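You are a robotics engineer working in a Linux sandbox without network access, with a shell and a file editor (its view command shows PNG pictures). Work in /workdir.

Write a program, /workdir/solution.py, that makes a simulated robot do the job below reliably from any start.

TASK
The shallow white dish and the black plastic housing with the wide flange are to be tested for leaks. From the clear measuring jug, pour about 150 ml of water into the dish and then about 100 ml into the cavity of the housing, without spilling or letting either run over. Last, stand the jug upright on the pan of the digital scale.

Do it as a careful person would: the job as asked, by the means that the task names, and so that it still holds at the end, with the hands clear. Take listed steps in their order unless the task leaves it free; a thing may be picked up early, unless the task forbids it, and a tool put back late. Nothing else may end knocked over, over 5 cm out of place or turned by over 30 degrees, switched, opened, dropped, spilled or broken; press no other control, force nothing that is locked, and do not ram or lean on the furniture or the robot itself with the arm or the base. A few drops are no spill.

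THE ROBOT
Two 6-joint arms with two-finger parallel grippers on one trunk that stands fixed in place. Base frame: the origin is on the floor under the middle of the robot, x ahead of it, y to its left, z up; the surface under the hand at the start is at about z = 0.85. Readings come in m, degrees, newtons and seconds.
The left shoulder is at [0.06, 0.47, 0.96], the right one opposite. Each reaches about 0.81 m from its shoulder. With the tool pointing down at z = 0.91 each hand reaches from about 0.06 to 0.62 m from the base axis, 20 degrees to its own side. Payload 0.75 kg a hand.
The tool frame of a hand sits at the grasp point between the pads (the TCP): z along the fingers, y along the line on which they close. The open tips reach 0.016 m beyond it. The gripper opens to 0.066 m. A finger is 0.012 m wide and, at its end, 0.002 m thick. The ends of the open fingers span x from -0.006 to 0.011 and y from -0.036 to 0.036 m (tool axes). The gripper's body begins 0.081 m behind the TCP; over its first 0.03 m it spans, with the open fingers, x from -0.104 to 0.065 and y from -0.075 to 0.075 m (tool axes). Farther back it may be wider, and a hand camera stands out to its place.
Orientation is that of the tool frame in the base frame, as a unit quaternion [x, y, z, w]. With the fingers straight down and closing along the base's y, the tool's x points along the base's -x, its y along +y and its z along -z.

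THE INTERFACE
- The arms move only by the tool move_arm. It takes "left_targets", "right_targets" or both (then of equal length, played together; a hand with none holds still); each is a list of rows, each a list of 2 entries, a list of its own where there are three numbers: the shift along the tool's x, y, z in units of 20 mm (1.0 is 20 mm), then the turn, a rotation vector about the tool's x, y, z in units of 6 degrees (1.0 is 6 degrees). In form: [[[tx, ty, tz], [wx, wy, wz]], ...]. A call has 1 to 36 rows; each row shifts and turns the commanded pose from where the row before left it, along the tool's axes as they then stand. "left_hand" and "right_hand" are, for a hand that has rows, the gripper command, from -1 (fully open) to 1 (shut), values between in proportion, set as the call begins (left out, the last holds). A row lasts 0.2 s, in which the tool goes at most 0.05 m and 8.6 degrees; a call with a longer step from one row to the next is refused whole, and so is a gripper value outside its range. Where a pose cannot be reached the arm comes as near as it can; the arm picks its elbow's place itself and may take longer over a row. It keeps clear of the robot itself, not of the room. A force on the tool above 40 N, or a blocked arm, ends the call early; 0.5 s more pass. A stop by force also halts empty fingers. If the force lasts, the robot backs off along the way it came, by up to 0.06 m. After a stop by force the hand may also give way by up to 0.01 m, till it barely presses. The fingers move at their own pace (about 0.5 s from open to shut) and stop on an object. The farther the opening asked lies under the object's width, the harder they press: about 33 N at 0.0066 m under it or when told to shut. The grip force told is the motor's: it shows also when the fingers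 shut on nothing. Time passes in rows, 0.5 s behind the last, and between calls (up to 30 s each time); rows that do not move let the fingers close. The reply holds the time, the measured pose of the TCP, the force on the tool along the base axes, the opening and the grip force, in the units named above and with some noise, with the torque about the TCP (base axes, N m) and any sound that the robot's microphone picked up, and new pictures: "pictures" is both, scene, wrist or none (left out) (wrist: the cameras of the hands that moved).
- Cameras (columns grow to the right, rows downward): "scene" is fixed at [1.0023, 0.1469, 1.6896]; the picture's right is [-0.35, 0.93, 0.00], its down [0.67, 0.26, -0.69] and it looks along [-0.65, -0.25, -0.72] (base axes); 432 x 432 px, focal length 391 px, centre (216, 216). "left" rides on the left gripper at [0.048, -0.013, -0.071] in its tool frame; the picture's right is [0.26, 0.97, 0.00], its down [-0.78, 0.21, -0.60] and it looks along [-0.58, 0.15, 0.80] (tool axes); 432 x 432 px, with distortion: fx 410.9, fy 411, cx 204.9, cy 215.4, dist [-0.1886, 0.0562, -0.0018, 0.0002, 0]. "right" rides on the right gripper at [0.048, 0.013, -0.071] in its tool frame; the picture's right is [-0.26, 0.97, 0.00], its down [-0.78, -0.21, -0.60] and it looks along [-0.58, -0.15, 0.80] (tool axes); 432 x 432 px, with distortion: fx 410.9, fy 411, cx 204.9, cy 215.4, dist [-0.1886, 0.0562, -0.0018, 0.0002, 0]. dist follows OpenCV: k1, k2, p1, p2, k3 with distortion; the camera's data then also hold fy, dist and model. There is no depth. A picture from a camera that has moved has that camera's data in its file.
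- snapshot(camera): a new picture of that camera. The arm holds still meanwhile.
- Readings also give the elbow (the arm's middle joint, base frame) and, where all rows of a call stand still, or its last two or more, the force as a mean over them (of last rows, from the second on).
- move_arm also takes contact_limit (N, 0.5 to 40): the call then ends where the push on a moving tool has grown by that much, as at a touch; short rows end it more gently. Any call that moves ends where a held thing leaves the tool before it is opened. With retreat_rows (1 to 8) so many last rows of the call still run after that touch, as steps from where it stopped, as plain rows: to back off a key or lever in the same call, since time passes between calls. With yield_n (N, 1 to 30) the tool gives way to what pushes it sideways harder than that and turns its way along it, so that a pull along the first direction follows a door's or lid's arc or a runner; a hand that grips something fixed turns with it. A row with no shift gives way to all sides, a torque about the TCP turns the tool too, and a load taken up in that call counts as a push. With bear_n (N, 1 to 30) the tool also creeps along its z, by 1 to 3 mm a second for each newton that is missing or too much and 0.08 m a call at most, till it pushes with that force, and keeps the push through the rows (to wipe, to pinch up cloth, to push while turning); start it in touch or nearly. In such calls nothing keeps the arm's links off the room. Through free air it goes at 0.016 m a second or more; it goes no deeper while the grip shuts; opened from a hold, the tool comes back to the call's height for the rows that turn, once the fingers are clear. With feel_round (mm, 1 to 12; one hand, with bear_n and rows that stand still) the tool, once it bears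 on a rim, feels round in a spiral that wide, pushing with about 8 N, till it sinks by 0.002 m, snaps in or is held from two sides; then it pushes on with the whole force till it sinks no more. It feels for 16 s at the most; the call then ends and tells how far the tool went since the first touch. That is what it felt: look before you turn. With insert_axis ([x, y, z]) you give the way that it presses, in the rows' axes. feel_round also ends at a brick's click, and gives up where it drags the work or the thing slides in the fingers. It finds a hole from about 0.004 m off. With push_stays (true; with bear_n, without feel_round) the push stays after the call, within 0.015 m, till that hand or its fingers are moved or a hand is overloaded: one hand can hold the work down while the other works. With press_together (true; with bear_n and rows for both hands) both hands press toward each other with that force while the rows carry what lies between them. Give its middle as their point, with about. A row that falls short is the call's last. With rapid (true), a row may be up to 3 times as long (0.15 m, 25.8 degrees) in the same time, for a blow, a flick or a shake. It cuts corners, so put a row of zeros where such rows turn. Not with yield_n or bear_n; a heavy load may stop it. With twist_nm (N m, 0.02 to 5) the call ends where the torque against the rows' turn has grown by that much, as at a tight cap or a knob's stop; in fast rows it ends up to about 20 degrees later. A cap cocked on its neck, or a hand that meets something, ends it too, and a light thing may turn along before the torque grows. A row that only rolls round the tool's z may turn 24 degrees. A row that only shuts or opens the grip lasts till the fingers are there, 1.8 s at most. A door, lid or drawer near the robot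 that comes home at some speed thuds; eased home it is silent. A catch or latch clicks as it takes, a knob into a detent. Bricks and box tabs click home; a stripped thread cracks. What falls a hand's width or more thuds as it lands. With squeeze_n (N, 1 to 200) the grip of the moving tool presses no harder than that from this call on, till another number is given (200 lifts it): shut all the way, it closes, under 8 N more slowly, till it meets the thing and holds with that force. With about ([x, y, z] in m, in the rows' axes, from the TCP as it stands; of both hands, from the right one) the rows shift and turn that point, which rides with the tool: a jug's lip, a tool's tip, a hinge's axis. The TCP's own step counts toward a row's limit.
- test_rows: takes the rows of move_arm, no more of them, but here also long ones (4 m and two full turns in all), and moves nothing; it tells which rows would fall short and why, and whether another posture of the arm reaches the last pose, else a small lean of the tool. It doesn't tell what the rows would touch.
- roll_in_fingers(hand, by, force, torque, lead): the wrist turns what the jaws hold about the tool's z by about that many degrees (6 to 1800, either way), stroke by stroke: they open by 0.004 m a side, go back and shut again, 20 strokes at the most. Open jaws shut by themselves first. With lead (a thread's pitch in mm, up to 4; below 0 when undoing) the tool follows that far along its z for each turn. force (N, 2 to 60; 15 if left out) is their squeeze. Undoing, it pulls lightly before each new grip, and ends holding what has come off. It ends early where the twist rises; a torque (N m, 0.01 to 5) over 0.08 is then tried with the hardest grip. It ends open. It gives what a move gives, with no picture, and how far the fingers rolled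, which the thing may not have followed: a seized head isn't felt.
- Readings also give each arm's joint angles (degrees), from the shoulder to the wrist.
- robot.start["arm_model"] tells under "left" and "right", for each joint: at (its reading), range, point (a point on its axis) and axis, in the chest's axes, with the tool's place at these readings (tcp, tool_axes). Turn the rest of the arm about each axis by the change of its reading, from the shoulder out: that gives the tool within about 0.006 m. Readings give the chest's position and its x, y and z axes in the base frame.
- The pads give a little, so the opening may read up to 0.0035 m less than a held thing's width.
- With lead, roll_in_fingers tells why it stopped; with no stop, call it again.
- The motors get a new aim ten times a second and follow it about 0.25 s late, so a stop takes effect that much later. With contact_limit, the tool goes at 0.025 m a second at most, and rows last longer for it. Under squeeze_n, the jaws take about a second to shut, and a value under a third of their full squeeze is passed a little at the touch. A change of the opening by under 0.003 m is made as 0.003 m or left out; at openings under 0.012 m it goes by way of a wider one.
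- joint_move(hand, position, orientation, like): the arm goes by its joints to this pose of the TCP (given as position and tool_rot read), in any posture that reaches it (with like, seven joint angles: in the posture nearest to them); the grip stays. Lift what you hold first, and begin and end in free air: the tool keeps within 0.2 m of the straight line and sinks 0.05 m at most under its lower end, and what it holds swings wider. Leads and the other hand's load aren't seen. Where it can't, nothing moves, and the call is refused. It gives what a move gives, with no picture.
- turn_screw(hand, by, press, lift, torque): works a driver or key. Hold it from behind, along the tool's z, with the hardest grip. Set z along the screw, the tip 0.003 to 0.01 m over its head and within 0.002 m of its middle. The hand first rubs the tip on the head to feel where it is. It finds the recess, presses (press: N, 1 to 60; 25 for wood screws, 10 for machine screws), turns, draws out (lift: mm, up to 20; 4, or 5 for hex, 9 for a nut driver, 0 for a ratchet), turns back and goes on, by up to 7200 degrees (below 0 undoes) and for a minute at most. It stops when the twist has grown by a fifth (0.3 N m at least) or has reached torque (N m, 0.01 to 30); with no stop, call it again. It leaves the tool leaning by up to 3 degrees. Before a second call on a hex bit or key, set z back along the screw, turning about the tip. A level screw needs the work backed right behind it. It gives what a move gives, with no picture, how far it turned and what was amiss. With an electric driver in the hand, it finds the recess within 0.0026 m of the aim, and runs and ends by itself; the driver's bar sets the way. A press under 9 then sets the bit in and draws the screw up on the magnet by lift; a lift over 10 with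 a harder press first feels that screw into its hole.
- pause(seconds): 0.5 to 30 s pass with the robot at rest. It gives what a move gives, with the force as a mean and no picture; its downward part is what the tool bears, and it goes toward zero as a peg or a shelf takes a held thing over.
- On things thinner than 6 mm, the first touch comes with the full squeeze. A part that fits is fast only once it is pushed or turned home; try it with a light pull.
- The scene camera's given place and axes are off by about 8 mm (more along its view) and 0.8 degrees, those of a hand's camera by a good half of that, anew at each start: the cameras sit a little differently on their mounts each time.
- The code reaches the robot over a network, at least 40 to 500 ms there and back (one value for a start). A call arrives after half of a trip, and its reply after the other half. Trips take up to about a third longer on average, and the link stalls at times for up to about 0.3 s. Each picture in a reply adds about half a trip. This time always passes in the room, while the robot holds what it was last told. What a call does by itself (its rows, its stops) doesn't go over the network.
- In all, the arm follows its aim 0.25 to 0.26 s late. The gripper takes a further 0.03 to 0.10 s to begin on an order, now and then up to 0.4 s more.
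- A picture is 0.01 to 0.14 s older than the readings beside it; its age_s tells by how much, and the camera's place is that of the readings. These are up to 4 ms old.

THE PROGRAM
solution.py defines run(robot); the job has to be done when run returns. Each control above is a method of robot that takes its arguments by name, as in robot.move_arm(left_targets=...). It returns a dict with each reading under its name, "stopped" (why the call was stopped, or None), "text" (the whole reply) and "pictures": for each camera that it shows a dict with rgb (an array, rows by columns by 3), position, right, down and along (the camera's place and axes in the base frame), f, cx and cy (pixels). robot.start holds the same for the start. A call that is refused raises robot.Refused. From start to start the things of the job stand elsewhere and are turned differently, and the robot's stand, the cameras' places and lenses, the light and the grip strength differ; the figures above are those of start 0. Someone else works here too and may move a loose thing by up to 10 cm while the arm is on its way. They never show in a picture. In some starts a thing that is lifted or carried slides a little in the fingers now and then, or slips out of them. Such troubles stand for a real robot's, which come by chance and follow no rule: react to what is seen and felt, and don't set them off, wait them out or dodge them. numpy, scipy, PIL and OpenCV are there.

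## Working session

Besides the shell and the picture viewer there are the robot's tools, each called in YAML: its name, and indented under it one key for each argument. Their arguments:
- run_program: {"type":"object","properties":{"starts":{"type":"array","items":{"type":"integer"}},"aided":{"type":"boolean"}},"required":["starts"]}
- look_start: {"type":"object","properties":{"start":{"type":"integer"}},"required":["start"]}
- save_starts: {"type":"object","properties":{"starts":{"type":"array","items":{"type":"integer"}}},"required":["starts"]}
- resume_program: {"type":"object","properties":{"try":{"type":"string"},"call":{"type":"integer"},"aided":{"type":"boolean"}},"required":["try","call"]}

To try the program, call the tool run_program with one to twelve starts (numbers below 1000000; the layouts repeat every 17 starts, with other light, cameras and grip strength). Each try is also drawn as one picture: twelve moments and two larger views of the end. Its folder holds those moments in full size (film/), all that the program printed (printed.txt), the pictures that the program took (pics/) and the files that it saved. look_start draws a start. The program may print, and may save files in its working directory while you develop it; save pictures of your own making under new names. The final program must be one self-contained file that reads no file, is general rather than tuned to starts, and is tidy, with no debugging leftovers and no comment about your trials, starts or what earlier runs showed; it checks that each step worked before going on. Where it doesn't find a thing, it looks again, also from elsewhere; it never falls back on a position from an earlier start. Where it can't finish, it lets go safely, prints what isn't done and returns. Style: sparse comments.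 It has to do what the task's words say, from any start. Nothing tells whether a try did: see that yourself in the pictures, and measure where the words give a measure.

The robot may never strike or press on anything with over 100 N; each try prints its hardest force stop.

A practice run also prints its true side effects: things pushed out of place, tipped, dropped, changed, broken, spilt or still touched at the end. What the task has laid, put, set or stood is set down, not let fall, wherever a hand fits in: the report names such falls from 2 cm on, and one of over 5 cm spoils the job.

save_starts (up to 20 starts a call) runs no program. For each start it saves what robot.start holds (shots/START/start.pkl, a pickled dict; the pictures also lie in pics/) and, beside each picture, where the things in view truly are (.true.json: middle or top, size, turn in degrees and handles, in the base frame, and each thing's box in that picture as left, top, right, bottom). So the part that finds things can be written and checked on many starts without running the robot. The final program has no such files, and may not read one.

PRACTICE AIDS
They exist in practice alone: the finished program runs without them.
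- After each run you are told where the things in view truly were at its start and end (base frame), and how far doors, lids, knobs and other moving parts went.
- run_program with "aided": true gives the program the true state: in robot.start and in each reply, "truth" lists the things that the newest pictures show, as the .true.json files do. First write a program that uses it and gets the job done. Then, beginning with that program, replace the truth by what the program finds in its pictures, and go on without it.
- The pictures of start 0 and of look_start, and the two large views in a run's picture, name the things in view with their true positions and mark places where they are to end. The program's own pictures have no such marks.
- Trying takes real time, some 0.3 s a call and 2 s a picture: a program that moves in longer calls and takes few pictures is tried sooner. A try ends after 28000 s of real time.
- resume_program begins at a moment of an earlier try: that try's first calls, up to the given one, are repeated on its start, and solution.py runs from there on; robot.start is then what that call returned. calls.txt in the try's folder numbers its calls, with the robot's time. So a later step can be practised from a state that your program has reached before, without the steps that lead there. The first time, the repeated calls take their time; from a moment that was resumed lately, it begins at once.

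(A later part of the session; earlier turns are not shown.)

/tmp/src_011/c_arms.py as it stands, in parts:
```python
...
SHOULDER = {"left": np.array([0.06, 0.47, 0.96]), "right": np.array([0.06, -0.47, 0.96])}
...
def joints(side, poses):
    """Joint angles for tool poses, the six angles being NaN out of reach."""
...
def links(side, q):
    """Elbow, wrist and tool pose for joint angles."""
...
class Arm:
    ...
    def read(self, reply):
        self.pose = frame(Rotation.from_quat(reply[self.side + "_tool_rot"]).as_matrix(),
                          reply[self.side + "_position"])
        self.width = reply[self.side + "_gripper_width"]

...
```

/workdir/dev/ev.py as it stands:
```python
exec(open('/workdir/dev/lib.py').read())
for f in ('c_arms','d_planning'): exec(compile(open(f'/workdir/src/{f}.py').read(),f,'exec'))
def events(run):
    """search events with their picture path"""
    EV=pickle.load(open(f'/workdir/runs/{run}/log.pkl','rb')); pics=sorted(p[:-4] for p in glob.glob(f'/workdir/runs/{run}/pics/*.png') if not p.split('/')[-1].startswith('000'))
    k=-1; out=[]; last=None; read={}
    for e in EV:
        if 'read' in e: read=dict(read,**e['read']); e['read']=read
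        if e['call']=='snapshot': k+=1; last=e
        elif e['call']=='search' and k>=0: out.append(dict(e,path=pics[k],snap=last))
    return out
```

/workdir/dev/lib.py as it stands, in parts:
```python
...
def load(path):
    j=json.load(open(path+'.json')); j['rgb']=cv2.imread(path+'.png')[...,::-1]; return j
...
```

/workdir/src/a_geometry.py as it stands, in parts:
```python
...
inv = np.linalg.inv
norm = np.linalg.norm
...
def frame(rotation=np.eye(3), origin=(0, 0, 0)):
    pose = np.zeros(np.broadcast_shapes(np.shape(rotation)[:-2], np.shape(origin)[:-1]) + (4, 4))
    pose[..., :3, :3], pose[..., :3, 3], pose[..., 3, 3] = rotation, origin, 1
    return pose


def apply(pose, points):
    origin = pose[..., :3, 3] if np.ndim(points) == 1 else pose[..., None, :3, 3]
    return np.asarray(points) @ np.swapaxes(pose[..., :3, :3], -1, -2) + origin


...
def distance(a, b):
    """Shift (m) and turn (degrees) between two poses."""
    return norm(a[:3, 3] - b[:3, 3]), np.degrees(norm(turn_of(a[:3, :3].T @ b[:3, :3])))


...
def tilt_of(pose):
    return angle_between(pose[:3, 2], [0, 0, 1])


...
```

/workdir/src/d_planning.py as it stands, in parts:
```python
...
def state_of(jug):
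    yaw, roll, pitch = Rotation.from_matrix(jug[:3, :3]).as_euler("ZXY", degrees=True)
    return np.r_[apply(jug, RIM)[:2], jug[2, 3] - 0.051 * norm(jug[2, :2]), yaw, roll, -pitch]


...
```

```bash
cd /workdir && sed -n 330,640p src/e_job.py
```

```text
    def surface_under(self, jug):
        if np.all(np.abs(apply(inv(self.places[SCALE]), jug[:3, 3])[:2]) < [0.085, 0.11]):
            return TABLE + SCALE.top
        return PLATE if jug[0, 3] < 0.21 else TABLE

    def release(self):
        arm, left = self.holder, self.jug()
        arm.grip(0.066)
        self.hold = None
        self.places[JUG] = frame(rot_z(heading(left[:3, 0])), [*left[:2, 3], self.surface_under(left)])
        arm.line(shifted(arm.pose, 0.09 * UP))

    def set_down(self, standing):
        self.make_way(self.observer.side, standing[:3, 3])
        self.carry(shifted(standing, 0.045 * UP))
        self.lower(standing)
        self.release()

    # ------------------------------------------------------------ measuring and pouring

    def measure(self):
        """Hold the jug upright before the other hand's camera. Read the level and how the jug sits in the fingers."""
        arm, side = self.holder, self.observer.side
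        inward = heading(STAND - SHOULDER[arm.side])
        shown = frame(rot_z(inward + 180 - self.hold[1]), STAND + 0.045 * UP)
        if self.posts.get(self.hold):
            self.travel(self.observer, self.posts[self.hold][0].tool)
        self.carry(shown)
        arm.settle(shown @ self.grip, 0.004, 1.5, 1)
        if not self.posts.get(self.hold):
            points = apply(shown, np.vstack([circle(0.05, 0, 8), circle(0.07, RIM[2], 12)]))
            tools = self.vantages(side, points, (40, 35, 45), (0.29, 0.33), lambda ways: 3 * ways @ toward(inward))
            self.posts[self.hold] = [Post(tool) for tool in tools]
        readings = []
        for post in self.posts[self.hold]:
            guess = self.jug() if post.correction is None else inv(post.correction) @ self.jug()
            rim = search(self.look(side, post.tool), JUG, guess, (0.04, 0.04, 0.035), 4, range(-16, 17, 8), 10)[0]
            fit = fit_water(rim, 16)
            if fit.support.mean() > 0.66 and fit.support.min() > 0.4:
                readings.append((post, fit))
        if not readings:
            del self.posts[self.hold]
            raise Setback("the water level could not be read")
        self.volume, self.gauged = np.median([volume_at(fit.shape[0]) for _, fit in readings]), True
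        self.follow_slide(readings)

    def follow_slide(self, readings):
        """The first readings take the jug's lean from the water; later ones tell how it has moved since."""
        tool = self.holder.pose
        seen = [post.correction @ fit.pose for post, fit in readings if post.correction is not None]
        if seen:
            jug = mean_pose(seen)
        else:
            jug = mean_pose([plumb(fit) for _, fit in readings])
            pinched = rot_z(heading(self.jug()[:3, 0]) - heading(jug[:3, 0])) @ self.grip[:3, 3]
            jug = shifted(jug, tool[:3, 3] - apply(jug, pinched))
        for post, fit in readings:
            if post.correction is None:
                post.correction = jug @ inv(fit.pose)
        self.grip = inv(jug) @ tool
        if self.first_grip is None:
            self.first_grip = self.grip

    def pour_plan(self, vessel, hold, volume):
        """The best course (the way that the spout points) for that hold, and its merit."""
        side, grip, place = hold[0], grip_of(hold), self.places[vessel.kind]
        tilts = np.linspace(tilt_for(volume) - TILT_DOUBT - HOVER, tilt_for(volume - vessel.amount) + 4, 7)
        courses = np.arange(0, 360, 10.0)
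        jugs = np.array([self.pour_poses(vessel, side, course, tilts) for course in courses])
        if vessel.kind is HOUSING:
            backed = shifted(jugs[:, 0], step_back(courses) + vessel.headroom * UP)
            jugs = np.concatenate([backed[:, None], jugs], 1)
        q = joints(side, jugs @ grip)
        safety = self.room(side, bare=True).safety_along(jugs @ grip, shifted(jugs, 0.02 * UP))
        merit = safety.min(1) - np.maximum(np.nan_to_num(np.ptp(q, axis=1).max(1)) - 40, 0) / 200
        if vessel.kind is HOUSING:
            inward = heading(SHOULDER[OTHER[side]] - place[:3, 3])
            watchers = place[:3, 3] + 0.29 * toward(inward + np.array([-25, 0, 25])) + 0.33 * UP
            hulls = arm_hull(side, np.nan_to_num(q))
            for eyes in (watchers, [self.first_picture.pose[:3, 3]]):
                merit -= 0.5 * (1 - np.max([lip_shows(eye, jugs, hulls).mean(1) for eye in eyes], 0))
        index = np.argmax(merit + 0.3 * safety.mean(1))
        return merit[index], courses[index]

    def pour_poses(self, vessel, side, course, tilts):
        place = self.places[vessel.kind]
        return vessel.poses(place, course, tilts, unit((SHOULDER[side] - place[:3, 3]) * [1, 1, 0]))

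    def check_places(self, target):
        """Look whether anything has been moved while the jug was on its way to the target."""
        view, moved = self.view("scene"), []
        for kind in (DISH, HOUSING, SCALE):
            known = self.places[kind]
            fit = search(view, kind, shifted(frame(origin=known[:3, 3]), self.drift), (0.13, 0.13, 0))[0]
            place = shifted(levelled(fit), -self.drift)
            if fit.quality > 0.45 and norm(place[:3, 3] - known[:3, 3]) < 0.01:
                continue
            if fit.quality < kind.sure:
                place = self.seen_by_hand(kind, known[:3, 3], [self.observer.side]) if kind is target else known
                if place is None:
                    raise Setback(f"the {kind.name} was lost from sight")
                if norm(place[:3, 3] - known[:3, 3]) < 0.03:
                    continue
            self.places[kind] = place
            if kind is target or norm(place[:3, 3] - known[:3, 3]) > 0.03:
                moved.append(kind.name)
        if moved:
            raise Setback(f"the {moved[0]} has been moved")

    def housing_skew(self, views):
        """What takes the places that the arm knows to those that a camera sees, going by the housing; or None."""
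        known, fixed = self.places[HOUSING], views[0].camera == "scene"
        guess, half = (shifted(known, self.drift), (0.01, 0.01, 0)) if fixed else (known, (0.06, 0.06, 0.04))
        fit = max((search(view, HOUSING, guess, half, 2, lean=5 * (not fixed))[0] for view in views),
                  key=lambda fit: fit.quality)
        known, seen = known @ FLANGE, fit.pose @ FLANGE
        lean = np.zeros(3) if fixed else np.cross(known[:3, 2], seen[:3, 2])
        if fit.quality < (0.5 if fixed else 0.7) or norm(lean) > 0.17:
            return None
        return frame(turn(lean), seen[:3, 3]) @ frame(origin=-known[:3, 3])

    def sight_lip(self, course, expected):
        """For each camera that can tell, its line of sight and how well each of LIP_ERRORS suits its pictures."""
        arm, pictures, jugs, sightings = self.holder, [], [], []
        for way in (1, -1):
            arm.line(shifted(arm.aim, way * step_back(course)), 0.012)
            pictures.append([self.view(camera) for camera in ("scene", self.observer.side)])
            jugs.append(shifted(self.jug(), expected))
        lip, hand = apply(jugs[1], LIP), arm_hull(arm.side, np.nan_to_num(joints(arm.side, arm.pose))) + expected
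        for views in zip(*pictures):
            skew = self.housing_skew(views)
            if skew is not None:
                chart = lip_chart(views, skew @ jugs, np.c_[apply(skew, hand), LINK_RADII + 0.008])
                places = views[1].locate(apply(skew, lip + LIP_ERRORS))
                sightings.append((unit(apply(skew, lip) - views[1].pose[:3, 3]),
                                  map_coordinates(chart, places.T[::-1], order=1)))
        return sightings

    def lip_error(self, course, expected):
        """How far the lip truly lies off its read place, where two lines of sight meet."""
        jug, hull = shifted(self.jug(), expected), self.balls(self.holder.side)[:, :3] + expected
        points = np.vstack([apply(jug, NEAR_LIP), apply(self.places[HOUSING] @ FLANGE, circle(0.07, 0, 12))])
        scene = unit(self.first_picture.pose[:3, 3] - points.mean(0))

        def wish(ways):
            return 2 * lip_shows(points.mean(0) + 0.36 * ways, jug, hull) - 3 * np.maximum(ways @ scene - 0.4, 0)

        sightings = []
        for tool in self.vantages(self.observer.side, points, (42, 50, 34, 58), (0.36, 0.33, 0.42), wish, 0.45):
            self.travel(self.observer, tool)
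            sightings += self.sight_lip(course, expected)
            meetings = []
            for (ray, scores), (other_ray, other_scores) in combinations(sightings, 2):
                index = np.argmax(scores + other_scores)
                both = scores[index], other_scores[index]
                if ray @ other_ray < 0.85 and min(both) > 0.45 and scores.max() + other_scores.max() < sum(both) + 0.15:
                    meetings.append((sum(both), index))
            if meetings:
                return expected + LIP_ERRORS[max(meetings)[1]]
        raise Setback("the lip could not be made out over the housing")

    def aim_lip(self, course, above):
        """Bring the lip to where it would be with the tool above the housing, till a fresh look confirms it."""
        arm = self.holder
        for _ in range(4):
            arm.settle(shifted(above, -self.aiming), 0.003, 1.5, 1)
            expected, self.aiming = self.aiming, self.lip_error(course, self.aiming)
            if norm(self.aiming - expected) < 0.01:
                return
        raise Setback("the lip could not be brought over the housing")

    def pour(self, vessel, course, onset, tilt):
        """Bring the lip over the vessel, tip the jug from short of the onset to that tilt and tip it back."""
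        arm, hover = self.holder, onset - HOVER

        def tools(tilts):
            return shifted(self.pour_poses(vessel, arm.side, course, tilts), -self.aiming) @ self.grip

        above = shifted(tools(hover), vessel.headroom * UP)
        self.carry(above @ inv(self.grip))
        self.check_places(vessel.kind)
        if vessel.kind is HOUSING:
            self.aim_lip(course, shifted(above, self.aiming))
        arm.line(arm.aim @ inv(arm.pose) @ tools(hover), 0.012, 3.0)
        arm.settle(tools(hover), 0.002, 1.0, 2)
        self.check_grip()
        lead, asked, self.gauged = arm.aim @ inv(arm.pose), tilt - 0.3, False
        tilts = np.r_[np.arange(hover, onset - 1, 1.0), np.arange(onset - 1, asked, vessel.pace), asked]
        try:
            for _ in range(4):
                arm.follow(lead @ tools(tilts))
                short = tilt - tilt_of(self.jug())
                if short < 0.2:
                    break
                tilts = np.linspace(asked, asked + short, int(short / vessel.pace) + 2)[1:]
                asked += short
            arm.follow([arm.aim] * 12)
            return arm.pose
        finally:
            reached = min(tilt_of(inv(lead) @ arm.aim @ inv(self.grip)), asked)
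            arm.follow(lead @ tools(np.r_[np.arange(reached, hover, -2.0), [hover] * 2]))

    def fill(self, vessel):
        """Pour in steps that do not overshoot, learning from each level how far the jug trails its read tilt."""
        first = hold = None
        for _ in range(14):
            try:
                if first is None or not self.hold or self.gauged:
                    self.take_up(lambda way: self.pour_plan(vessel, way, first or self.volume or 350)[0])
                if not self.gauged:
                    self.measure()
                first = first or self.volume
                goal = first - vessel.amount
                if goal < 0:
                    raise Failure("there is too little water")
                if self.volume > goal + CLOSE_ENOUGH:
                    if hold != self.hold:
                        hold, lag, course = self.hold, -TILT_DOUBT, self.pour_plan(vessel, self.hold, first)[1]
                        self.aiming = np.zeros(3)
                    before = self.grip
                    top = self.pour(vessel, course, tilt_for(self.volume) + lag, tilt_for(goal) + lag)
                    self.measure()
                    reached = min(tilt_of(top @ inv(self.grip)), tilt_of(top @ inv(before)) + 1)
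                    lag = reached - tilt_for(self.volume)
                if self.volume <= goal + CLOSE_ENOUGH:
                    print(f"{vessel.kind.name}: {first - self.volume:.0f} ml")
                    return
            except Setback as setback:
                print(f"again: {setback}")
                hold = None
                self.recover()
                self.find(vessel.kind)
        raise Failure("too many attempts")

    def recover(self):
        """Bring the jug back upright over the stand, or open a hand that has lost it."""
        if self.hold and not 0.0012 < self.holder.width < 0.009:
            self.release()
        if self.hold:
            self.holder.line(shifted(self.holder.aim, 0.02 * UP), 0.01)
            self.make_way(self.observer.side, STAND)
            self.carry(shifted(self.best_standing(STAND, [self.hold])[1], 0.045 * UP))

    def stand_on_scale(self):
        def standing(hold):
            return self.best_standing(apply(self.places[SCALE], PAN), [hold])

        for _ in range(5):
            try:
                self.take_up(lambda hold: standing(hold)[0])
                arm, goal = self.holder, standing(self.hold)[1]
                self.make_way(self.observer.side, goal[:3, 3])
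                self.carry(shifted(goal, 0.05 * UP))
                self.check_places(SCALE)
                self.lower(goal)
                self.release()
                self.rest(arm)
                if self.on_pan():
                    return
                raise Setback("the jug does not stand on the pan")
            except Setback as setback:
                print(f"again: {setback}")
                self.recover()
        raise Failure("too many attempts")

    def on_pan(self):
        drift = self.scene_drift(self.places[JUG])
        if drift is None:
            self.find(JUG)
        else:
            self.places[JUG] = shifted(self.places[JUG], drift - self.drift)
        return np.abs(apply(inv(self.places[SCALE]), self.places[JUG][:3, 3]) - PAN)[:2].max() < 0.04

    def give_up(self):
        def set_aside():
            if self.hold:
                self.set_down(self.best_standing(STAND, [self.hold])[1])

        def let_go():
            if self.hold and self.jug()[2, 3] < self.surface_under(self.jug()) + 0.035:
                self.release()

        def withdraw():
            for arm in self.arms.values():
                if not self.hold:
                    self.rest(arm)

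        for step in (self.recover, set_aside, let_go, withdraw):
            try:
                step()
            except (Failure, self.robot.Refused) as failure:
                print(f"while letting go: {failure}")


def run(robot):
    job = Job(robot)
    steps = [("finding the things", job.survey),
             ("pouring into the dish", lambda: job.fill(VESSELS[0])),
             ("pouring into the housing", lambda: job.fill(VESSELS[1])),
             ("standing the jug on the scale", job.stand_on_scale)]
    for index, (_, step) in enumerate(steps):
        try:
            step()
        except (Failure, robot.Refused) as failure:
            job.give_up()
            print(f"Not done ({failure}): " + ", ".join(name for name, _ in steps[index:]))
            return
    print("Done.")
```

```bash
cd /workdir && cat src/b_vision.py src/b2_things.py
```

```text
# ---------------------------------------------------------------- pictures

# Contours: a bright line, or the edge of something bright, dark, or bright apart from thin glints.
RIDGE, BRIGHT, DARK, MATT = range(4)
DIRECTIONS = 16

# Where a hand's open fingers stand in its own picture.
FINGERS = {
    "right": [[(0, 215), (70, 165), (95, 215), (60, 432), (0, 432)],
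              [(335, 105), (432, 120), (432, 370), (335, 165)]],
    "left": [[(0, 120), (85, 98), (85, 160), (0, 340)],
             [(345, 160), (432, 222), (432, 432), (360, 432), (320, 205)]],
}


class View:
    """A picture with its camera model. The pose is the one that the robot reads."""

    def __init__(self, picture, camera, shrink=1):
        self.picture, self.camera = picture, camera
        self.pose = frame(camera_axes(picture["right"], picture["down"], picture["along"]),
                          picture["position"])
        self.focal = np.array([picture["f"], picture.get("fy", picture["f"])]) / shrink
        self.centre = np.array([picture["cx"], picture["cy"]]) / shrink - 0.5
        self.dist = np.asarray(picture.get("dist", np.zeros(5)), float)
        gray = np.asarray(picture["rgb"], np.float32).mean(2)
        gray = cv2.resize(gray, None, fx=1 / shrink, fy=1 / shrink,
                          interpolation=cv2.INTER_AREA if shrink >= 1 else cv2.INTER_LINEAR)
        self.gray = np.log(gray + 0.25 * np.median(gray) + 3)
        self.matt = cv2.morphologyEx(self.gray, cv2.MORPH_OPEN, disc(2))
        self.free = np.zeros(gray.shape, np.uint8)
        self.free[3:-3, 3:-3] = 1
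        for outline in FINGERS.get(camera, []):
            cv2.fillPoly(self.free, [np.divide(outline, shrink).astype(np.int32)], 0)
        self._strips, self._maps = {}, {}

    def scaled(self, pixel, away):
        """The picture resampled so that a pixel is about that wide at that distance."""
        wanted = pixel * self.picture["f"] / away
        return View(self.picture, self.camera, min((0.5, 0.75, 1, 1.5, 2), key=lambda k: abs(np.log(k / wanted))))

    def locate(self, points):
        return self.project(apply(inv(self.pose), points))

    def project(self, points):
        depth = np.maximum(points[..., 2], 1e-3)
        x, y = points[..., 0] / depth, points[..., 1] / depth
        r2 = np.minimum(x * x + y * y, 1.5)
        k1, k2, p1, p2, k3 = self.dist
        gain = 1 + r2 * (k1 + r2 * (k2 + r2 * k3))
        return np.stack([x * gain + 2 * p1 * x * y + p2 * (r2 + 2 * x * x),
                         y * gain + p1 * (r2 + 2 * y * y) + 2 * p2 * x * y], -1) * self.focal + self.centre

    def pixels(self, uv):
        """Rows, columns and whether the scene can be seen there."""
        height, width = self.free.shape
        col = np.clip(np.rint(uv[..., 0]), 0, width - 1).astype(int)
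        row = np.clip(np.rint(uv[..., 1]), 0, height - 1).astype(int)
        return row, col, self.free[row, col] > 0

    def outline(self, points, tangents):
        """Picture points, tangents and outward normals of a loop given in camera axes."""
        uv = self.project(points)
        along = unit(self.project(points + 1e-4 * tangents) - uv)
        return uv, along, np.stack([-along[..., 1], along[..., 0]], -1)

    def strip(self, direction, offset):
        """Brightness averaged along a short line that lies offset pixels out in that direction."""
        if direction >= DIRECTIONS // 2:
            direction, offset = direction - DIRECTIONS // 2, -offset
        if (direction, offset) not in self._strips:
            y, x = np.mgrid[-6:7, -6:7].astype(np.float32)
            c, s = toward(360 * direction / DIRECTIONS)[:2]
            kernel = np.exp(-0.5 * ((c * x + s * y - offset) / 0.9) ** 2 - 0.5 * ((c * y - s * x) / 2.8) ** 2)
            self._strips[direction, offset] = cv2.filter2D(self.gray, -1, kernel / kernel.sum())
        return self._strips[direction, offset]

    def evidence(self, kind, contrast, slack):
        """For each direction, how much each pixel looks like a contour of that kind."""
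        if (kind, contrast, slack) not in self._maps:
            if kind == RIDGE:
                maps = [self.strip(d, 0) - np.maximum(self.strip(d, -3), self.strip(d, 3)) for d in range(DIRECTIONS)]
            else:
                maps = [polarised(self.strip(d, -1.5) - self.strip(d, 1.5), kind) for d in range(DIRECTIONS)]
            maps = np.maximum(maps, 0)
            maps = np.maximum(maps - np.roll(maps, DIRECTIONS // 4, 0), 0) * (maps >= 0.75 * maps.max(0))
            maps = maps / (maps + contrast)
            maps = np.array([cv2.dilate(m, disc(slack)) for m in maps])
            self._maps[kind, contrast, slack] = maps - cv2.blur(maps.mean(0), (21, 21))
        return self._maps[kind, contrast, slack]


def disc(radius):
    return cv2.getStructuringElement(cv2.MORPH_ELLIPSE, (2 * radius + 1,) * 2)


def polarised(step, kind):
    return -step if kind == DARK else step


class Contour:
    """The shown part of a loop that runs anticlockwise round what is bright or dark."""

    def __init__(self, loop, kind, contrast, shown=slice(None)):
        self.points = loop[shown]
        self.tangents = unit(np.roll(loop, -1, 0) - np.roll(loop, 1, 0))[shown]
        self.kind, self.contrast = kind, contrast


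def scan(view, contours, poses, slack=3):
    """Score the contours at many poses (base frame) at once."""
    if len(poses) > 8000:
        return np.concatenate([scan(view, contours, poses[i:i + 8000], slack) for i in range(0, len(poses), 8000)])
    poses = (inv(view.pose) @ poses).astype(np.float32)
    total, seen, whole = 0, 0, 0
    for contour in contours:
        uv, _, normal = view.outline(apply(poses, contour.points),
                                     contour.tangents @ np.swapaxes(poses[..., :3, :3], -1, -2))
        direction = np.rint(np.arctan2(normal[..., 1], normal[..., 0]) * DIRECTIONS / (2 * np.pi))
        row, col, visible = view.pixels(uv)
        value = view.evidence(contour.kind, contour.contrast, slack)[direction.astype(int) % DIRECTIONS, row, col]
        total, seen, whole = total + (value * visible).sum(-1), seen + visible.sum(-1), whole + len(contour.points)
    return 2 * total / (seen + whole)


def match(view, contour, pose, reach):
    """The nearest fitting edge along each point's normal: place, normal, trust, visibility, offset."""
    uv, along, normal = view.outline(apply(pose, contour.points), contour.tangents @ pose[:3, :3].T)
    offsets = np.arange(-reach - 6, reach + 6.01, 0.5)
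    grid = (uv[:, None, None] + offsets[None, :, None, None] * normal[:, None, None]
            + np.arange(-2.5, 2.6, 1.25)[None, None, :, None] * along[:, None, None])
    picture = view.matt if contour.kind == MATT else view.gray
    profile = map_coordinates(picture, [grid[..., 1], grid[..., 0]], order=1, mode="nearest").mean(2)
    if contour.kind == RIDGE:
        profile = gaussian_filter1d(profile, 1.8, axis=1)
        contrast = profile - np.maximum(np.roll(profile, 7, 1), np.roll(profile, -7, 1))
        sharp = 2 * profile - np.roll(profile, 4, 1) - np.roll(profile, -4, 1)
    else:
        sharp = contrast = polarised(-5 * gaussian_filter1d(profile, 1.8, axis=1, order=1), contour.kind)
    peak = (sharp >= np.roll(sharp, 1, 1)) & (sharp > np.roll(sharp, -1, 1)) & (np.abs(offsets) <= reach)
    strength = np.maximum(contrast, 0) * peak
    strength = strength / (strength + contour.contrast)
    best = np.argmax(strength * np.exp(-0.4 * (offsets / reach) ** 2), 1).clip(1, len(offsets) - 2)
    index = np.arange(len(uv))
    before, at, after = (sharp[index, best + k] for k in (-1, 0, 1))
    offset = offsets[best] + np.clip(0.25 * (after - before) / np.maximum(2 * at - before - after, 1e-9), -0.25, 0.25)
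    visible = view.pixels(uv)[2]
    trust = np.clip((strength[index, best] - 0.2) / 0.3, 0, 1) * visible
    return uv + offset[:, None] * normal, normal, trust, visible, offset


@dataclass
class Sighting:
    """A fitted thing. Its pose is in the base frame as the camera's own arm reads it."""
    view: View
    pose: np.ndarray
    shape: np.ndarray
    support: np.ndarray
    seen: np.ndarray

    @property
    def quality(self):
        return np.mean(self.support) * np.sqrt(self.seen[0])


def refine(view, model, pose, prior, tilt_sd, height_sd=0.05, yaw_sd=30.0, shape=(), shape_sd=(),
           reaches=(6, 4, 3, 2, 1.5), tolerance=1.1):
    """Fit the pose and the shape numbers of model(eye, *shape) to the picture's edges."""
    to_camera = inv(view.pose)
    shape = first = np.array(shape, float)
    sd = np.r_[np.radians([tilt_sd, tilt_sd, yaw_sd]), 0.05, 0.05, height_sd, shape_sd]

    def moved(step):
        return frame(turn(step[:3]) @ pose[:3, :3], pose[:3, 3] + step[3:6]), shape + step[6:]

    for reach in reaches:
        eye = apply(inv(pose), view.pose[:3, 3])
        contours = model(eye, *shape)
        found = [match(view, contour, to_camera @ pose, reach) for contour in contours]
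        targets, normals, weights = (np.concatenate([f[k] for f in found]) for k in range(3))

        def misfit(step):
            at, numbers = moved(step)
            points = np.vstack([c.points for c in (model(eye, *numbers) if step[6:].any() else contours)])
            return np.sum((view.project(apply(to_camera @ at, points)) - targets) * normals, 1)

        step = np.zeros(len(sd))
        error = misfit(step)
        slopes = np.array([(misfit(1e-5 * axis) - error) / 1e-5 for axis in np.eye(len(sd))]).T
        strain = np.r_[turn_of(pose[:3, :3] @ prior[:3, :3].T), pose[:3, 3] - prior[:3, 3], shape - first]
        for softness in (1.0, 0.6, 0.4, 0.3, 0.3):
            robust = weights / (1 + ((error + slopes @ step) / (softness * reach + 0.3)) ** 2) ** 2
            information = slopes.T @ (robust[:, None] * slopes) + np.diag(sd ** -2.0)
            step = -np.linalg.solve(information, slopes.T @ (robust * error) + strain / sd ** 2)
        pose, shape = moved(step)
    support, seen = [], []
    for contour in model(apply(inv(pose), view.pose[:3, 3]), *shape):
        _, _, trust, visible, offset = match(view, contour, to_camera @ pose, tolerance + 1.5)
        support.append(trust @ (np.abs(offset) < tolerance) / max(visible.sum(), 1))
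        seen.append(visible.sum() / max(len(visible), 1))
    return Sighting(view, pose, shape, np.array(support), np.array(seen))


def grid(*axes):
    return np.stack(np.meshgrid(*axes, indexing="ij"), -1).reshape(-1, len(axes))


def around(half, step):
    count = int(np.ceil(half / step - 1e-9))
    return step * np.arange(-count, count + 1)


def peaks(scores, places, count, apart):
    """Indices of the best scores that lie apart from each other."""
    scores, chosen = scores.copy(), []
    while len(chosen) < count and np.isfinite(scores.max()):
        chosen.append(np.argmax(scores))
        scores[norm(places - places[chosen[-1]], axis=1) < apart] = -np.inf
    return chosen


# ---------------------------------------------------------------- things

RIM, LIP = np.array([0, 0, 0.144]), np.array([-0.071, 0, 0.144])
FLOOR, FLOOR_RADIUS, TAPER = 0.003, 0.0487, 0.068
PAN = np.array([0, 0.018, 0.018])
FLANGE = frame(rot_y(14.3), [0, 0, 0.076])
RING = circle(1.0, 0.0, 72)
SPOUT = 0.0116 * np.exp(-(np.arccos(-RING[:, 0]) / 0.3) ** 2)
RIM_LINE = RING * (0.059 + SPOUT)[:, None] + RIM
NEAR_LIP = RIM_LINE[26:47:2]


def ring(radius, z):
    return RING * radius + [0, 0, z]


SHELL = [ring(0.0497, 0), ring(0.0563, 0.1), RIM_LINE]


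def rectangle(x, y, z, corner, count):
    """A loop of evenly spaced points with half sides x and y."""
    arcs = circle(corner, z, 32)
    arcs[:, :2] += np.sign(circle(1, 0, 32) @ rot_z(-1))[:, :2] * [x - corner, y - corner]
    arcs = np.vstack([arcs, arcs[:1]])
    length = np.r_[0, np.cumsum(norm(np.diff(arcs, axis=0), axis=1))]
    at = (np.arange(count) + 0.5) / count * length[-1]
    return np.stack([np.interp(at, length, column) for column in arcs.T], 1)


def facing(eye):
    return RING[:, :2] @ unit(eye[:2])


def rim_contours(eye):
    return [Contour(RIM_LINE, RIDGE, 0.025)]


def water_contours(eye, level, slope_x=0.0, slope_y=0.0):
    z = level + (FLOOR_RADIUS + TAPER * (level - FLOOR)) * (RING[:, :2] @ [slope_x, slope_y])
    edge = RING * (FLOOR_RADIUS + TAPER * (z - FLOOR))[:, None] + np.outer(z, [0, 0, 1])
    return [Contour(edge, MATT, 0.025, facing(eye) < -0.3), Contour(edge, DARK, 0.025, facing(eye) > 0.5)]


def floor_contours(eye):
    return [Contour(ring(FLOOR_RADIUS, FLOOR), BRIGHT, 0.025, facing(eye) > 0.4)]


def jug_contours(eye, *water):
    return rim_contours(eye) + floor_contours(eye) + water_contours(eye, *water)


def dish_contours(eye):
    wall_shows = RING[:, :2] @ eye[:2] - 0.094 > 0.27 * (eye[2] - 0.022)
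    return [Contour(np.where(wall_shows[:, None], ring(0.088, 0), ring(0.094, 0.022)), BRIGHT, 0.3)]


def housing_contours(eye, every=1):
    return [Contour(apply(FLANGE, ring(0.04, -0.005)[::every]), DARK, 0.12),
            Contour(apply(FLANGE, ring(0.0677, 0)[::every]), BRIGHT, 0.06)]


def scale_contours(eye):
    return [Contour(rectangle(0.085, 0.11, 0.018, 0.015, 72), BRIGHT, 0.15),
            Contour(circle(0.009, 0.018, 16) + [0.055, -0.086, 0], DARK, 0.15)]


@dataclass(eq=False)
class Kind:
    """How a thing is looked for: a rough outline with its yaws, then its contours with theirs."""
    name: str
    outline: list
    rough_yaws: range
    contours: object
    yaws: range
    radius: float
    top: float
    pixel: float
    tolerance: float
    sure: float


JUG = Kind("jug", [Contour(circle(0.06, RIM[2], 24), RIDGE, 0.025)], range(1),
           rim_contours, range(0, 360, 8), 0.105, 0.146, 0.0007, 1.2, 0.62)
DISH = Kind("dish", [Contour(circle(0.093, 0.018, 24), BRIGHT, 0.3)], range(1),
            dish_contours, range(1), 0.095, 0.022, 0.0026, 2.0, 0.55)
HOUSING = Kind("housing", housing_contours(None, 4), range(0, 360, 45),
               housing_contours, range(0, 360, 15), 0.085, 0.1, 0.002, 1.5, 0.6)
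SCALE = Kind("scale", [Contour(rectangle(0.085, 0.11, 0.018, 0.015, 24), BRIGHT, 0.15)], range(0, 180, 10),
             scale_contours, range(0, 360, 5), 0.135, 0.02, 0.0026, 1.3, 0.65)


def volume_at(level):
    """Millilitres in the jug with the water that high on its axis."""
    radius = FLOOR_RADIUS + TAPER * (level - FLOOR)
    return 0.95e6 * np.pi * (radius ** 3 - FLOOR_RADIUS ** 3) / (3 * TAPER)


def varied(pose, top, cells):
    """Poses shifted by the first three columns, then yawed and leant about their top by the rest."""
    pivot = frame(origin=[0, 0, top])
    turns = frame(rot_x(cells[:, 4]) @ rot_y(cells[:, 5]) @ rot_z(cells[:, 3]))
    return shifted(pose @ pivot @ turns @ inv(pivot), cells[:, :3])


def search(view, kind, guess, half, count=3, yaws=None, lean=0):
    """Fits of a thing within half (x, y, z) and lean degrees of a guessed pose, best first."""
    eye, free = view.pose[:3, 3], view.camera != "scene"
    away = norm(apply(guess, [0, 0, kind.top]) - eye)
    view = view.scaled(kind.pixel, away)
    step = 4.5 * away / view.focal[0]
    deep = 18 * step * away
    cells = grid(around(half[0], step), around(half[1], step), around(free * half[2], deep),
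                 kind.rough_yaws, around(lean, 5), around(lean, 5))
    roughs = varied(guess, kind.top, cells)
    near = grid(around(step, step / 2), around(step, step / 2), around(free * deep / 2, deep / 2),
                yaws or kind.yaws, *[around(min(lean, 3), 3)] * 2)
    found = []
    for rough in roughs[peaks(scan(view, kind.outline, roughs), cells * [1, 1, 0.6, 0, 0.002, 0.002], count, 0.02)]:
        ray = unit(apply(rough, [0, 0, kind.top]) - eye)
        poses = shifted(varied(rough, kind.top, near * [1, 1, 0, 1, 1, 1]), near[:, 2:3] * ray)
        scores = scan(view, kind.contours(apply(inv(rough), eye)), poses, 2)
        fits = [refine(view, kind.contours, pose, pose, *((3.0, 0.03) if free else (0.5, 0.01)),
                       tolerance=kind.tolerance) for pose in poses[peaks(scores, toward(near[:, 3]), 4, 0.15)]]
        found.append(max(fits, key=lambda fit: fit.quality))
    return sorted(found, key=lambda fit: -fit.quality)


def fit_water(rim, steepest):
    """From a fitted rim, the whole jug with its level and the slope of the water in it."""
    view, eye = rim.view, apply(inv(rim.pose), rim.view.pose[:3, 3])
    leans = grid([0], [0], [0], [0], around(3, 0.5), around(3, 0.5))
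    poses = varied(rim.pose, RIM[2], leans)
    floors = scan(view, floor_contours(eye), poses, 1) - 0.005 * np.sum(leans ** 2, 1)
    levels = np.arange(FLOOR + 0.002, 0.085, 0.0012)
    slopes = grid([0], [0], [0], [0], around(steepest, 2), around(steepest, 2))
    cells = grid(levels, np.tan(np.radians(around(steepest, 2))), np.tan(np.radians(around(steepest, 2))))
    fits = []
    for pose in poses[peaks(floors, leans, 2, 1.2)]:
        water = np.concatenate([scan(view, water_contours(eye, z), varied(pose, z, slopes), 1) for z in levels])
        for level, across, along in cells[peaks(water, cells * [1, 0.04, 0.04], 2, 0.003)]:
            sd = 0.002 + 0.01 * steepest
            fits.append(refine(view, jug_contours, pose, rim.pose, 3.0, shape=(level, -along, across),
                               shape_sd=(0.01, sd, sd), reaches=(3, 3, 2, 2, 1.5, 1.5)))
    return max(fits, key=lambda fit: fit.support.sum())


def silhouette(view, jug):
    mask = np.zeros(view.gray.shape, np.uint8)
    for rings in zip(SHELL, SHELL[1:]):
        corners = view.locate(apply(jug, np.vstack(rings)))
        cv2.fillConvexPoly(mask, cv2.convexHull(np.rint(16 * corners).astype(np.int32)), 1, shift=4)
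    return mask


def brightened(before, after, point):
    """1 where glass has come into the picture, 0 where not, a half where that would not show."""
    shift = np.subtract(*(view.locate(point) for view in (after, before)))
    old = cv2.warpAffine(before.gray, np.c_[np.eye(2), shift], before.gray.shape[::-1], borderMode=cv2.BORDER_REPLICATE)
    change = cv2.GaussianBlur(after.gray - old, (0, 0), 0.8)
    glass = np.clip((change - np.median(change) - 0.04) / 0.08, 0, 1)
    blind = (old > np.median(old) + 0.6) | (after.free == 0)
    return np.where(blind, np.maximum(glass, 0.5), glass).astype(np.float32)


def lip_chart(views, jugs, hand):
    """How well each pixel suits the lip, from two pictures between which the jug has come forward."""
    view, lip = views[1], apply(jugs[1], LIP)
    centre, per_metre = view.locate(lip), view.focal[0] / norm(lip - view.pose[:3, 3])
    glass = brightened(*views, lip)
    rows, cols = np.indices(glass.shape)
    weight = np.exp(-0.5 * (np.hypot(cols - centre[0], rows - centre[1]) / (0.045 * per_metre)) ** 2)
    for *middle, radius in hand:
        u, v = view.locate(middle)
        weight[np.hypot(cols - u, rows - v) < radius * view.focal[0] / norm(middle - view.pose[:3, 3])] = 0
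    half, band, charts = int(0.1 * per_metre), disc(int(0.014 * per_metre)), []
    for angles in grid(*[around(5, 5)] * 3):
        turned = frame(turn(np.radians(angles)), LIP) @ frame(origin=-LIP)
        old, new = (silhouette(view, jug @ turned) for jug in jugs)
        inside = new > old
        outside = cv2.dilate(inside.astype(np.uint8), band) > (old | new)
        kernel = sum(sign * weight * part / (np.sum(weight * part) + (0.008 * per_metre) ** 2)
                     for sign, part in ((1, inside), (-1, outside)))
        kernel = cv2.getRectSubPix(kernel.astype(np.float32), (2 * half + 1,) * 2, tuple(centre))
        charts.append(cv2.filter2D(glass, -1, kernel) - 0.0003 * angles @ angles)
    return np.max(charts, 0)
```

```bash
cd /workdir && cat /tmp/r2.py; echo ------; cat /tmp/r.py; echo ------; cat dev/log.py; ls; ls tries 2>/dev/null | tail -30
```

```text
exec(open('/workdir/dev/ev.py').read())
import matplotlib; matplotlib.use('Agg'); import matplotlib.pyplot as plt
R=[]
for f in sorted(glob.glob('/workdir/runs/0[01]*/log.pkl')):
    EV=pickle.load(open(f,'rb')); last=None
    for e in EV:
        if e['call']=='move_arm' and e.get('hold') and 'aim' in e:
            h=e['hold'][0]; r=e['read']
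            if h+'_position' not in r: continue
            P=frame(Rotation.from_quat(r[h+'_tool_rot']).as_matrix(),r[h+'_position']); A=e['aim'][h]
            if distance(P,A)[0]>0.07 or (last is not None and np.allclose(A,last)): continue
            last=A; q=np.delete(r[h+'_joint angles'],2); qa=joints(h,A); J=P@inv(e['grip'])
            if state_of(J)[2]<0.868 and tilt_of(J)<10: continue
            R.append([norm((apply(J,[0,0,0.05])-SHOULDER[h])[:2]),norm((links(h,q)[1]-SHOULDER[h])[:2]),q[2],q[1]-qa[1],norm(r[h+'_force']),int(f.split('start')[1].split('/')[0]),h=='left'])
R=np.array(R,float); print(len(R))
fig,ax=plt.subplots(2,2,figsize=(13,8))
for a,(i,k,t) in zip(ax.flat,((0,3,'shoulder lag vs jug reach'),(1,3,'lag vs wrist reach'),(2,4,'force vs elbow'),(1,4,'force vs wrist reach'))):
    a.scatter(R[:,i],R[:,k],c=R[:,5],cmap='tab20',s=10); a.set_title(t); a.grid()
plt.tight_layout(); plt.savefig('/tmp/b.png',dpi=80)
------
exec(open('/workdir/dev/ev.py').read())
np.set_printoptions(precision=1)
EV=pickle.load(open(f'/workdir/runs/{sys.argv[1]}/log.pkl','rb')); h=sys.argv[2]
for e in EV:
    if 'read' in e and int(sys.argv[3])<=e['n']<=int(sys.argv[4]) and h+'_position' in e['read']:
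        r=e['read']; P=frame(Rotation.from_quat(r[h+'_tool_rot']).as_matrix(),r[h+'_position']); A=e['aim'][h]
        s=''
        if e['grip'] is not None: J=P@inv(e['grip']); s='foot %.0f tilt %.1f'%(1000*(state_of(J)[2]-TABLE),tilt_of(J))
        print(e['n'],e['call'],'aim',1000*A[:3,3],'read-aim',1000*(P[:3,3]-A[:3,3]),'%.1f'%distance(P,A)[1],'qaim',joints(h,A),'q',np.array(r[h+'_joint angles']),'F',r[h+'_force'],s)
------


# ---- dev logging
import pickle
np.set_printoptions(precision=1, suppress=True, linewidth=220)
DBG=open('dbg.txt','w'); EV=[]; ST=dict(n=0,t=0,truth=None,job=None,pic=None)
def dbg(*a): print('%3d %5.1f'%(ST['n'],ST['t']),*a,file=DBG,flush=True)
def tr(name):
    T=ST['truth']
    if not T: return None
    if isinstance(T,dict): T=T['things']
    T=[x for x in T if x['name']==name]; return T[0] if T else None
def true_jug(J=None,tcp=None,g=None):
    t=tr('measuring jug')
    if t is None: return None
    from scipy.optimize import least_squares
    c=np.array(t['centre']); h=np.array(t['handles'][0])
    def pose(x): return frame(turn(x[:3])@J[:3,:3],J[:3,3]+x[3:])
    def res(x):
        P=pose(x); return np.r_[(apply(P,[0.015,0,0.072])-c)/0.0004,(apply(P,[0.095,0,0.080])-h)/0.0004,(tilt_of(P)-t['tilt'])/0.4,x[:3]/0.1,(apply(P,g)-tcp)/0.012]
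    return pose(least_squares(res,np.zeros(6)).x),t['tilt']
class Proxy:
    def __init__(s,r): s.r=r; s.start=r.start; s.Refused=r.Refused; ST['truth']=r.start.get('truth')
    def __getattr__(s,k):
        def f(**kw):
            r=getattr(s.r,k)(**kw); ST['n']+=1; ST['t']=r.get('time_s',ST['t']); ST['truth']=r.get('truth',ST['truth']); j=ST['job']
            EV.append(dict(n=ST['n'],call=k,t=ST['t'],truth=ST['truth'],hold=j.hold,grip=j.grip,read={x:r[x] for x in r if x.startswith(('left','right'))},aim={h:a.aim.copy() for h,a in j.arms.items()}))
            if r.get('stopped'): dbg('STOPPED',r['stopped'][:100])
            snd=[l for l in r.get('text','').splitlines() if 'sound' in l.lower() or 'heard' in l.lower()]
            if snd: dbg('SOUND',snd)
            return r
        return f
_search=search
def search(view,kind,guess,half,count=3,yaws=None,lean=0):
    F=_search(view,kind,guess,half,count,yaws,lean); f=F[0]
    EV.append(dict(n=ST['n'],call='search',cam=view.camera,kind=kind.name,guess=guess,half=half,count=count,yaws=yaws,lean=lean,pose=f.pose,q=f.quality))
    if not (kind is not JUG and f.quality>0.7): dbg('   search',view.camera,kind.name,'q',[round(float(x.quality),2) for x in F[:2]],'seen %.2f'%f.seen[0],'off',(apply(f.pose,[0,0,kind.top])-apply(guess,[0,0,kind.top]))*1000,'rot',np.degrees(turn_of(guess[:3,:3].T@f.pose[:3,:3])))
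    return F
_fit_water=fit_water
def fit_water(rim,sd):
    f=_fit_water(rim,sd); dbg('   water V %.1f'%volume_at(f.shape[0]),'slope',np.degrees(f.shape[1:3]),'sup',np.round(f.support*100)); return f
def status(j):
    if not j.hold: return ''
    J=j.jug(); T=true_jug(J,j.holder.pose[:3,3],j.grip[:3,3]); s='read tilt %.1f w %.4f'%(angle_between(J[:3,2],UP),j.holder.width)
    if T: s+=' | true tilt %d rot %s liperr %s footerr %s'%(T[1],np.degrees(turn_of(J[:3,:3].T@T[0][:3,:3])),(apply(T[0],LIP)-apply(J,LIP))*1000,(T[0][:3,3]-J[:3,3])*1000)
    return s
def hook(name,fmt):
    f=getattr(Job,name)
    def g(self,*a,**k):
        try: r=f(self,*a,**k)
        except Failure as e: dbg(name,'FAILED',str(e)[:90]); raise
        dbg(name,fmt(self,a,r)); return r
    setattr(Job,name,g)
def err_place(j,kind,pose):
    t=tr({'dish':'weighing dish','housing':'plastic housing','scale':'digital scale','jug':'measuring jug'}[kind.name])
    if t is None: return ''
    return (pose[:2,3]-(np.array(t['centre'])+rot_z(t['yaw'])@{'jug':[-0.015,0,0],'housing':[0.010,-0.002,0]}.get(kind.name,[0,0,0]))[:2])*1000
hook('survey',lambda j,a,r:[(k.name,err_place(j,k,p)) for k,p in j.places.items()])
hook('find',lambda j,a,r:(a[0].name,err_place(j,a[0],j.places[a[0]])))
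hook('sight_jug',lambda j,a,r:(r,err_place(j,JUG,j.places[JUG]),'z %.1f'%(1000*j.places[JUG][2,3])))
hook('scene_drift',lambda j,a,r:None if r is None else r*1000)
hook('pick',lambda j,a,r:'%s %s %s'%(a[0],status(j),' '.join('%s %s'%(k.name,err_place(j,k,p)) for k,p in j.places.items())))
hook('measure',lambda j,a,r:'V=%.1f %s grip %s %s'%(j.volume,status(j),1000*(j.grip[:3,3]-grip_of(j.hold)[:3,3]),np.degrees(turn_of(grip_of(j.hold)[:3,:3]@j.grip[:3,:3].T))))
hook('check_places',lambda j,a,r:'%s %s'%(err_place(j,a[0],j.places[a[0]]),status(j)))
def true_lip(j):
    J=j.jug(); T=true_jug(J,j.holder.pose[:3,3],j.grip[:3,3]); h=err_place(j,HOUSING,j.places[HOUSING])
    return (apply(T[0],LIP)-apply(J,LIP))*1000+np.r_[h,0] if T and len(h) else ''
hook('lip_error',lambda j,a,r:'%s true %s'%(1000*r,true_lip(j)))
_chart=lip_chart
def lip_chart(views,jugs,hand):
    C=_chart(views,jugs,hand); EV.append(dict(n=ST['n'],call='chart',cam=views[0].camera,jugs=jugs,hand=hand)); return C
hook('housing_skew',lambda j,a,r:'%s %s'%(a[0][0].camera,None if r is None else np.degrees(turn_of(r[:3,:3]))))
def _sl(j,a,r):
    EV.append(dict(n=ST['n'],call='sight',expected=a[1],true=true_lip(j),jug=j.jug(),known=j.places[HOUSING]))
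    s=' '.join('az %.0f el %.0f s %.2f'%(heading(ray),-np.degrees(np.arcsin(ray[2])),sc.max()) for ray,sc in r)
    if len(r)==2: k=np.argmax(r[0][1]+r[1][1]); s+=' | joint %.2f %.2f cos %.2f'%(r[0][1][k],r[1][1][k],r[0][0]@r[1][0])
    return s
hook('sight_lip',_sl)
hook('pour',lambda j,a,r:'course %d onset %.1f tilt %.1f'%(a[1],a[2],a[3]))
hook('lower',lambda j,a,r:'foot %.1f %s'%(1000*(j.jug()[2,3]-a[0][2,3]),status(j)))
hook('release',lambda j,a,r:err_place(j,JUG,j.places[JUG]))
hook('on_pan',lambda j,a,r:r)
_follow=Arm.follow
def follow(self,poses,**k):
    poses=list(poses); z0=self.pose[2,3]; dz=poses[-1][2,3]-self.aim[2,3]; _follow(self,poses,**k); j=ST['job']
    if j.hold and j.hold[0]==self.side:
        if len(poses)==12 and np.allclose(poses[-1],poses[0]):
            T=true_jug(j.jug(),self.pose[:3,3],j.grip[:3,3]); v=''
            if T:
                K=min((DISH,HOUSING),key=lambda K:norm(j.places[K][:2,3]-apply(T[0],LIP)[:2])); d=np.r_[-err_place(j,K,T[0]@frame(origin=LIP)),0] if len(err_place(j,K,T[0])) else np.zeros(3)
                v='mouth ahead/left %s lipz %.0f'%((d@rot_z(heading(T[0][:3,2])))[:2],1000*(apply(T[0],LIP)[2]-TABLE))
            dbg('  TOP',status(j),v,'q',joints(self.side,self.pose))
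        elif -0.0095<dz<-0.0065 and len(poses)<5: dbg('   down %.1f of %.1f foot %.1f'%(1000*(z0-self.pose[2,3]),-1000*dz,1000*j.jug()[2,3]),(tr('measuring jug') or {}).get('foot_top_z',''))
Arm.follow=follow
_init=Job.__init__
def init(self,robot): _init(self,robot); ST['job']=self
Job.__init__=init
_run=run
def run(robot):
    try: _run(Proxy(robot))
    finally: pickle.dump(EV,open('log.pkl','wb'))
dev
pics
runs
shots
solution.py
src
start0
```

```bash
cd /workdir && ls runs && cat > /tmp/r2.py <<'EOF'
exec(open('/workdir/dev/ev.py').read())
R=[]
for f in sorted(glob.glob('/workdir/runs/0[01]*/log.pkl')):
    EV=pickle.load(open(f,'rb')); last=None
    for e in EV:
        if e['call']=='move_arm' and e.get('hold') and 'aim' in e:
            h=e['hold'][0]; r=e['read']
            if h+'_position' not in r: continue
            P=frame(Rotation.from_quat(r[h+'_tool_rot']).as_matrix(),r[h+'_position']); A=e['aim'][h]
            if distance(P,A)[0]>0.07 or (last is not None and np.allclose(A,last)): continue
            last=A; q=np.delete(r[h+'_joint angles'],2); qa=joints(h,A); J=P@inv(e['grip'])
            if state_of(J)[2]<0.868 and tilt_of(J)<10: continue
            R.append([norm((apply(J,[0,0,0.05])-SHOULDER[h])[:2]),norm((links(h,q)[1]-SHOULDER[h])[:2]),q[2],q[1]-qa[1],norm(r[h+'_force']),int(f.split('start')[1].split('/')[0]),h=='left',norm((P[:3,3]-SHOULDER[h])[:2]),(P-A)[2,3]*1000, q[2]-qa[2],int(f.split('/')[3][:3])])
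R=np.array(R,float); print(len(R))
np.set_printoptions(precision=1,suppress=True,linewidth=200)
for name,i,edges in (('jug reach',0,np.arange(0.25,0.8,0.04)),('wrist reach',1,np.arange(0.2,0.62,0.03)),('q3',2,np.arange(30,130,8))):
    print(name)
    for a,b in zip(edges,edges[1:]):
        m=(R[:,i]>=a)&(R[:,i]<b)
        if m.sum(): print(' %.2f n=%3d lag'%(a,m.sum()),np.nanpercentile(R[m,3],[5,50,95,100]),'F',np.percentile(R[m,4],[50,90,100]),'dz',np.percentile(R[m,8],[0,10,50]),'runs/starts',sorted(set((int(x),int(y)) for x,y in R[m][:,[10,5]]))[:9] if (a>0.6 or (i==1 and a>0.45) or (i==2 and a<55)) and not(i==2 and a>55) else '')
EOF
python3 /tmp/r2.py
```

```text
002_start0
003_start9
004_start5
005_start5
006_start5
007_start13
007_start5
007_start9
008_start12
008_start5
009_start12
009_start5
010_start1
010_start14
011_start2
011_start4
011_start5
011_start7
012_start3
012_start5
012_start7Traceback (most recent call last):
  File "/tmp/r2.py", line 6, in <module>
    if e['call']=='move_arm' and e.get('hold') and 'aim' in e:
       ~^^^^^^^^
TypeError: tuple indices must be integers or slices, not str
```

```bash
cd /workdir && sed -i "s/        if e\['call'\]=='move_arm' and/        if isinstance(e,dict) and e['call']=='move_arm' and/" /tmp/r2.py && python3 /tmp/r2.py; ls runs/012_start3; cut -c1-200 runs/012_start3/dbg.txt | tail -40
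```

```text
calls.txt
dbg.txt
film
film.png
log.pkl
pics
printed.txt
solution.py
  0   0.0    search scene jug q [0.79, 0.45] seen 1.00 off [-124.1 -325.3   -3.8] rot [  -0.1    0.3 -155.8]
  0   0.0 survey [('jug', array([-7.6, -3.7])), ('scale', array([-3.8, -1.8])), ('dish', array([-5.8, -5.2])), ('housing', array([-3.8, -1.7]))]
  2   7.2    search right jug q [0.72, 0.72] seen 1.00 off [ 5.5 10.4 -5.3] rot [-1.7 -0.  -3.8]
  2   7.2    water V 330.3 slope [-0.  0.] sup [74. 96. 90. 67.]
  2   7.2 sight_jug (True, array([-0.4,  4.8]), 'z 843.4')
  3   7.2    search scene jug q [0.79, 0.19] seen 1.00 off [ -8.4 -12.9  -4.2] rot [-0.2 -0.   2. ]
  3   7.2 scene_drift [-6.5 -8.2  0. ]
  6  13.5    search scene jug q [0.72, 0.2] seen 1.00 off [ -8.3 -12.7  -4.1] rot [-0.2 -0.1  2. ]
  6  13.5 scene_drift [-6.4 -8.1  0. ]
 10  22.7 pick ('right', 35, 0) read tilt 3.1 w 0.0026 | true tilt 3 rot [-0.8  0.6  4.4] liperr [-1.1  0.7 10.7] footerr [ 1.7 -1.8  9.8] scale [2.6 6.3] dish [0.7 2.9] housing [2.6 6.4]
 14  32.4    search left jug q [0.66, 0.5] seen 1.00 off [-2.7 -3.7 24.7] rot [1.8 0.9 5.9]
 14  32.4    water V 339.1 slope [-0.  -1.1] sup [ 65. 100.  59.  83.]
 16  36.2    search left jug q [0.77, 0.55] seen 1.00 off [-1.4 -4.5 21. ] rot [1.9 0.5 4.6]
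 16  36.2    water V 338.1 slope [-0.2 -0. ] sup [ 76. 100.  58.  88.]
 18  40.7    search left jug q [0.59, 0.43] seen 1.00 off [-7.2 -6.  24.5] rot [1.4 0.6 3.4]
 18  40.7    water V 334.9 slope [ 1.1 -2.1] sup [ 59. 100.  62.  71.]
 18  40.7 measure V=338.1 read tilt 1.1 w 0.0026 | true tilt 1 rot [-1.1  1.3  0.5] liperr [ 1.4  1.8 14.6] footerr [ 1.6  5.6 13.1] grip [ 2.4 -3.7 -0. ] [1.  0.3 4.4]
 20  48.9    search scene scale q [0.48, 0.47] seen 1.00 off [-11.1   1.4   1.8] rot [ 0.1  0.1 -0.2]
 20  48.9 check_places [0.7 2.9] read tilt 46.9 w 0.0026 | true tilt 45 rot [0.7 2.1 0.3] liperr [ 1.6 -7.9  9.4] footerr [ -0.3 -10.1   3.9]
 23  54.1 pour FAILED the right arm was stopped (out of reach)
 26  60.5 STOPPED stopped in row 3 (right hand): the force on the tool passed its limit at 40 N (the readings are from
 28  63.7 STOPPED stopped in row 3 (right hand): the force on the tool passed its limit at 40 N (the readings are from
 29  65.2 STOPPED stopped in row 3 (right hand): the force on the tool passed its limit at 40 N (the readings are fromTraceback (most recent call last):
  File "/tmp/r2.py", line 6, in <module>
    if isinstance(e,dict) and e['call']=='move_arm' and e.get('hold') and 'aim' in e:
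                              ~^^^^^^^^
KeyError: 'call'
```

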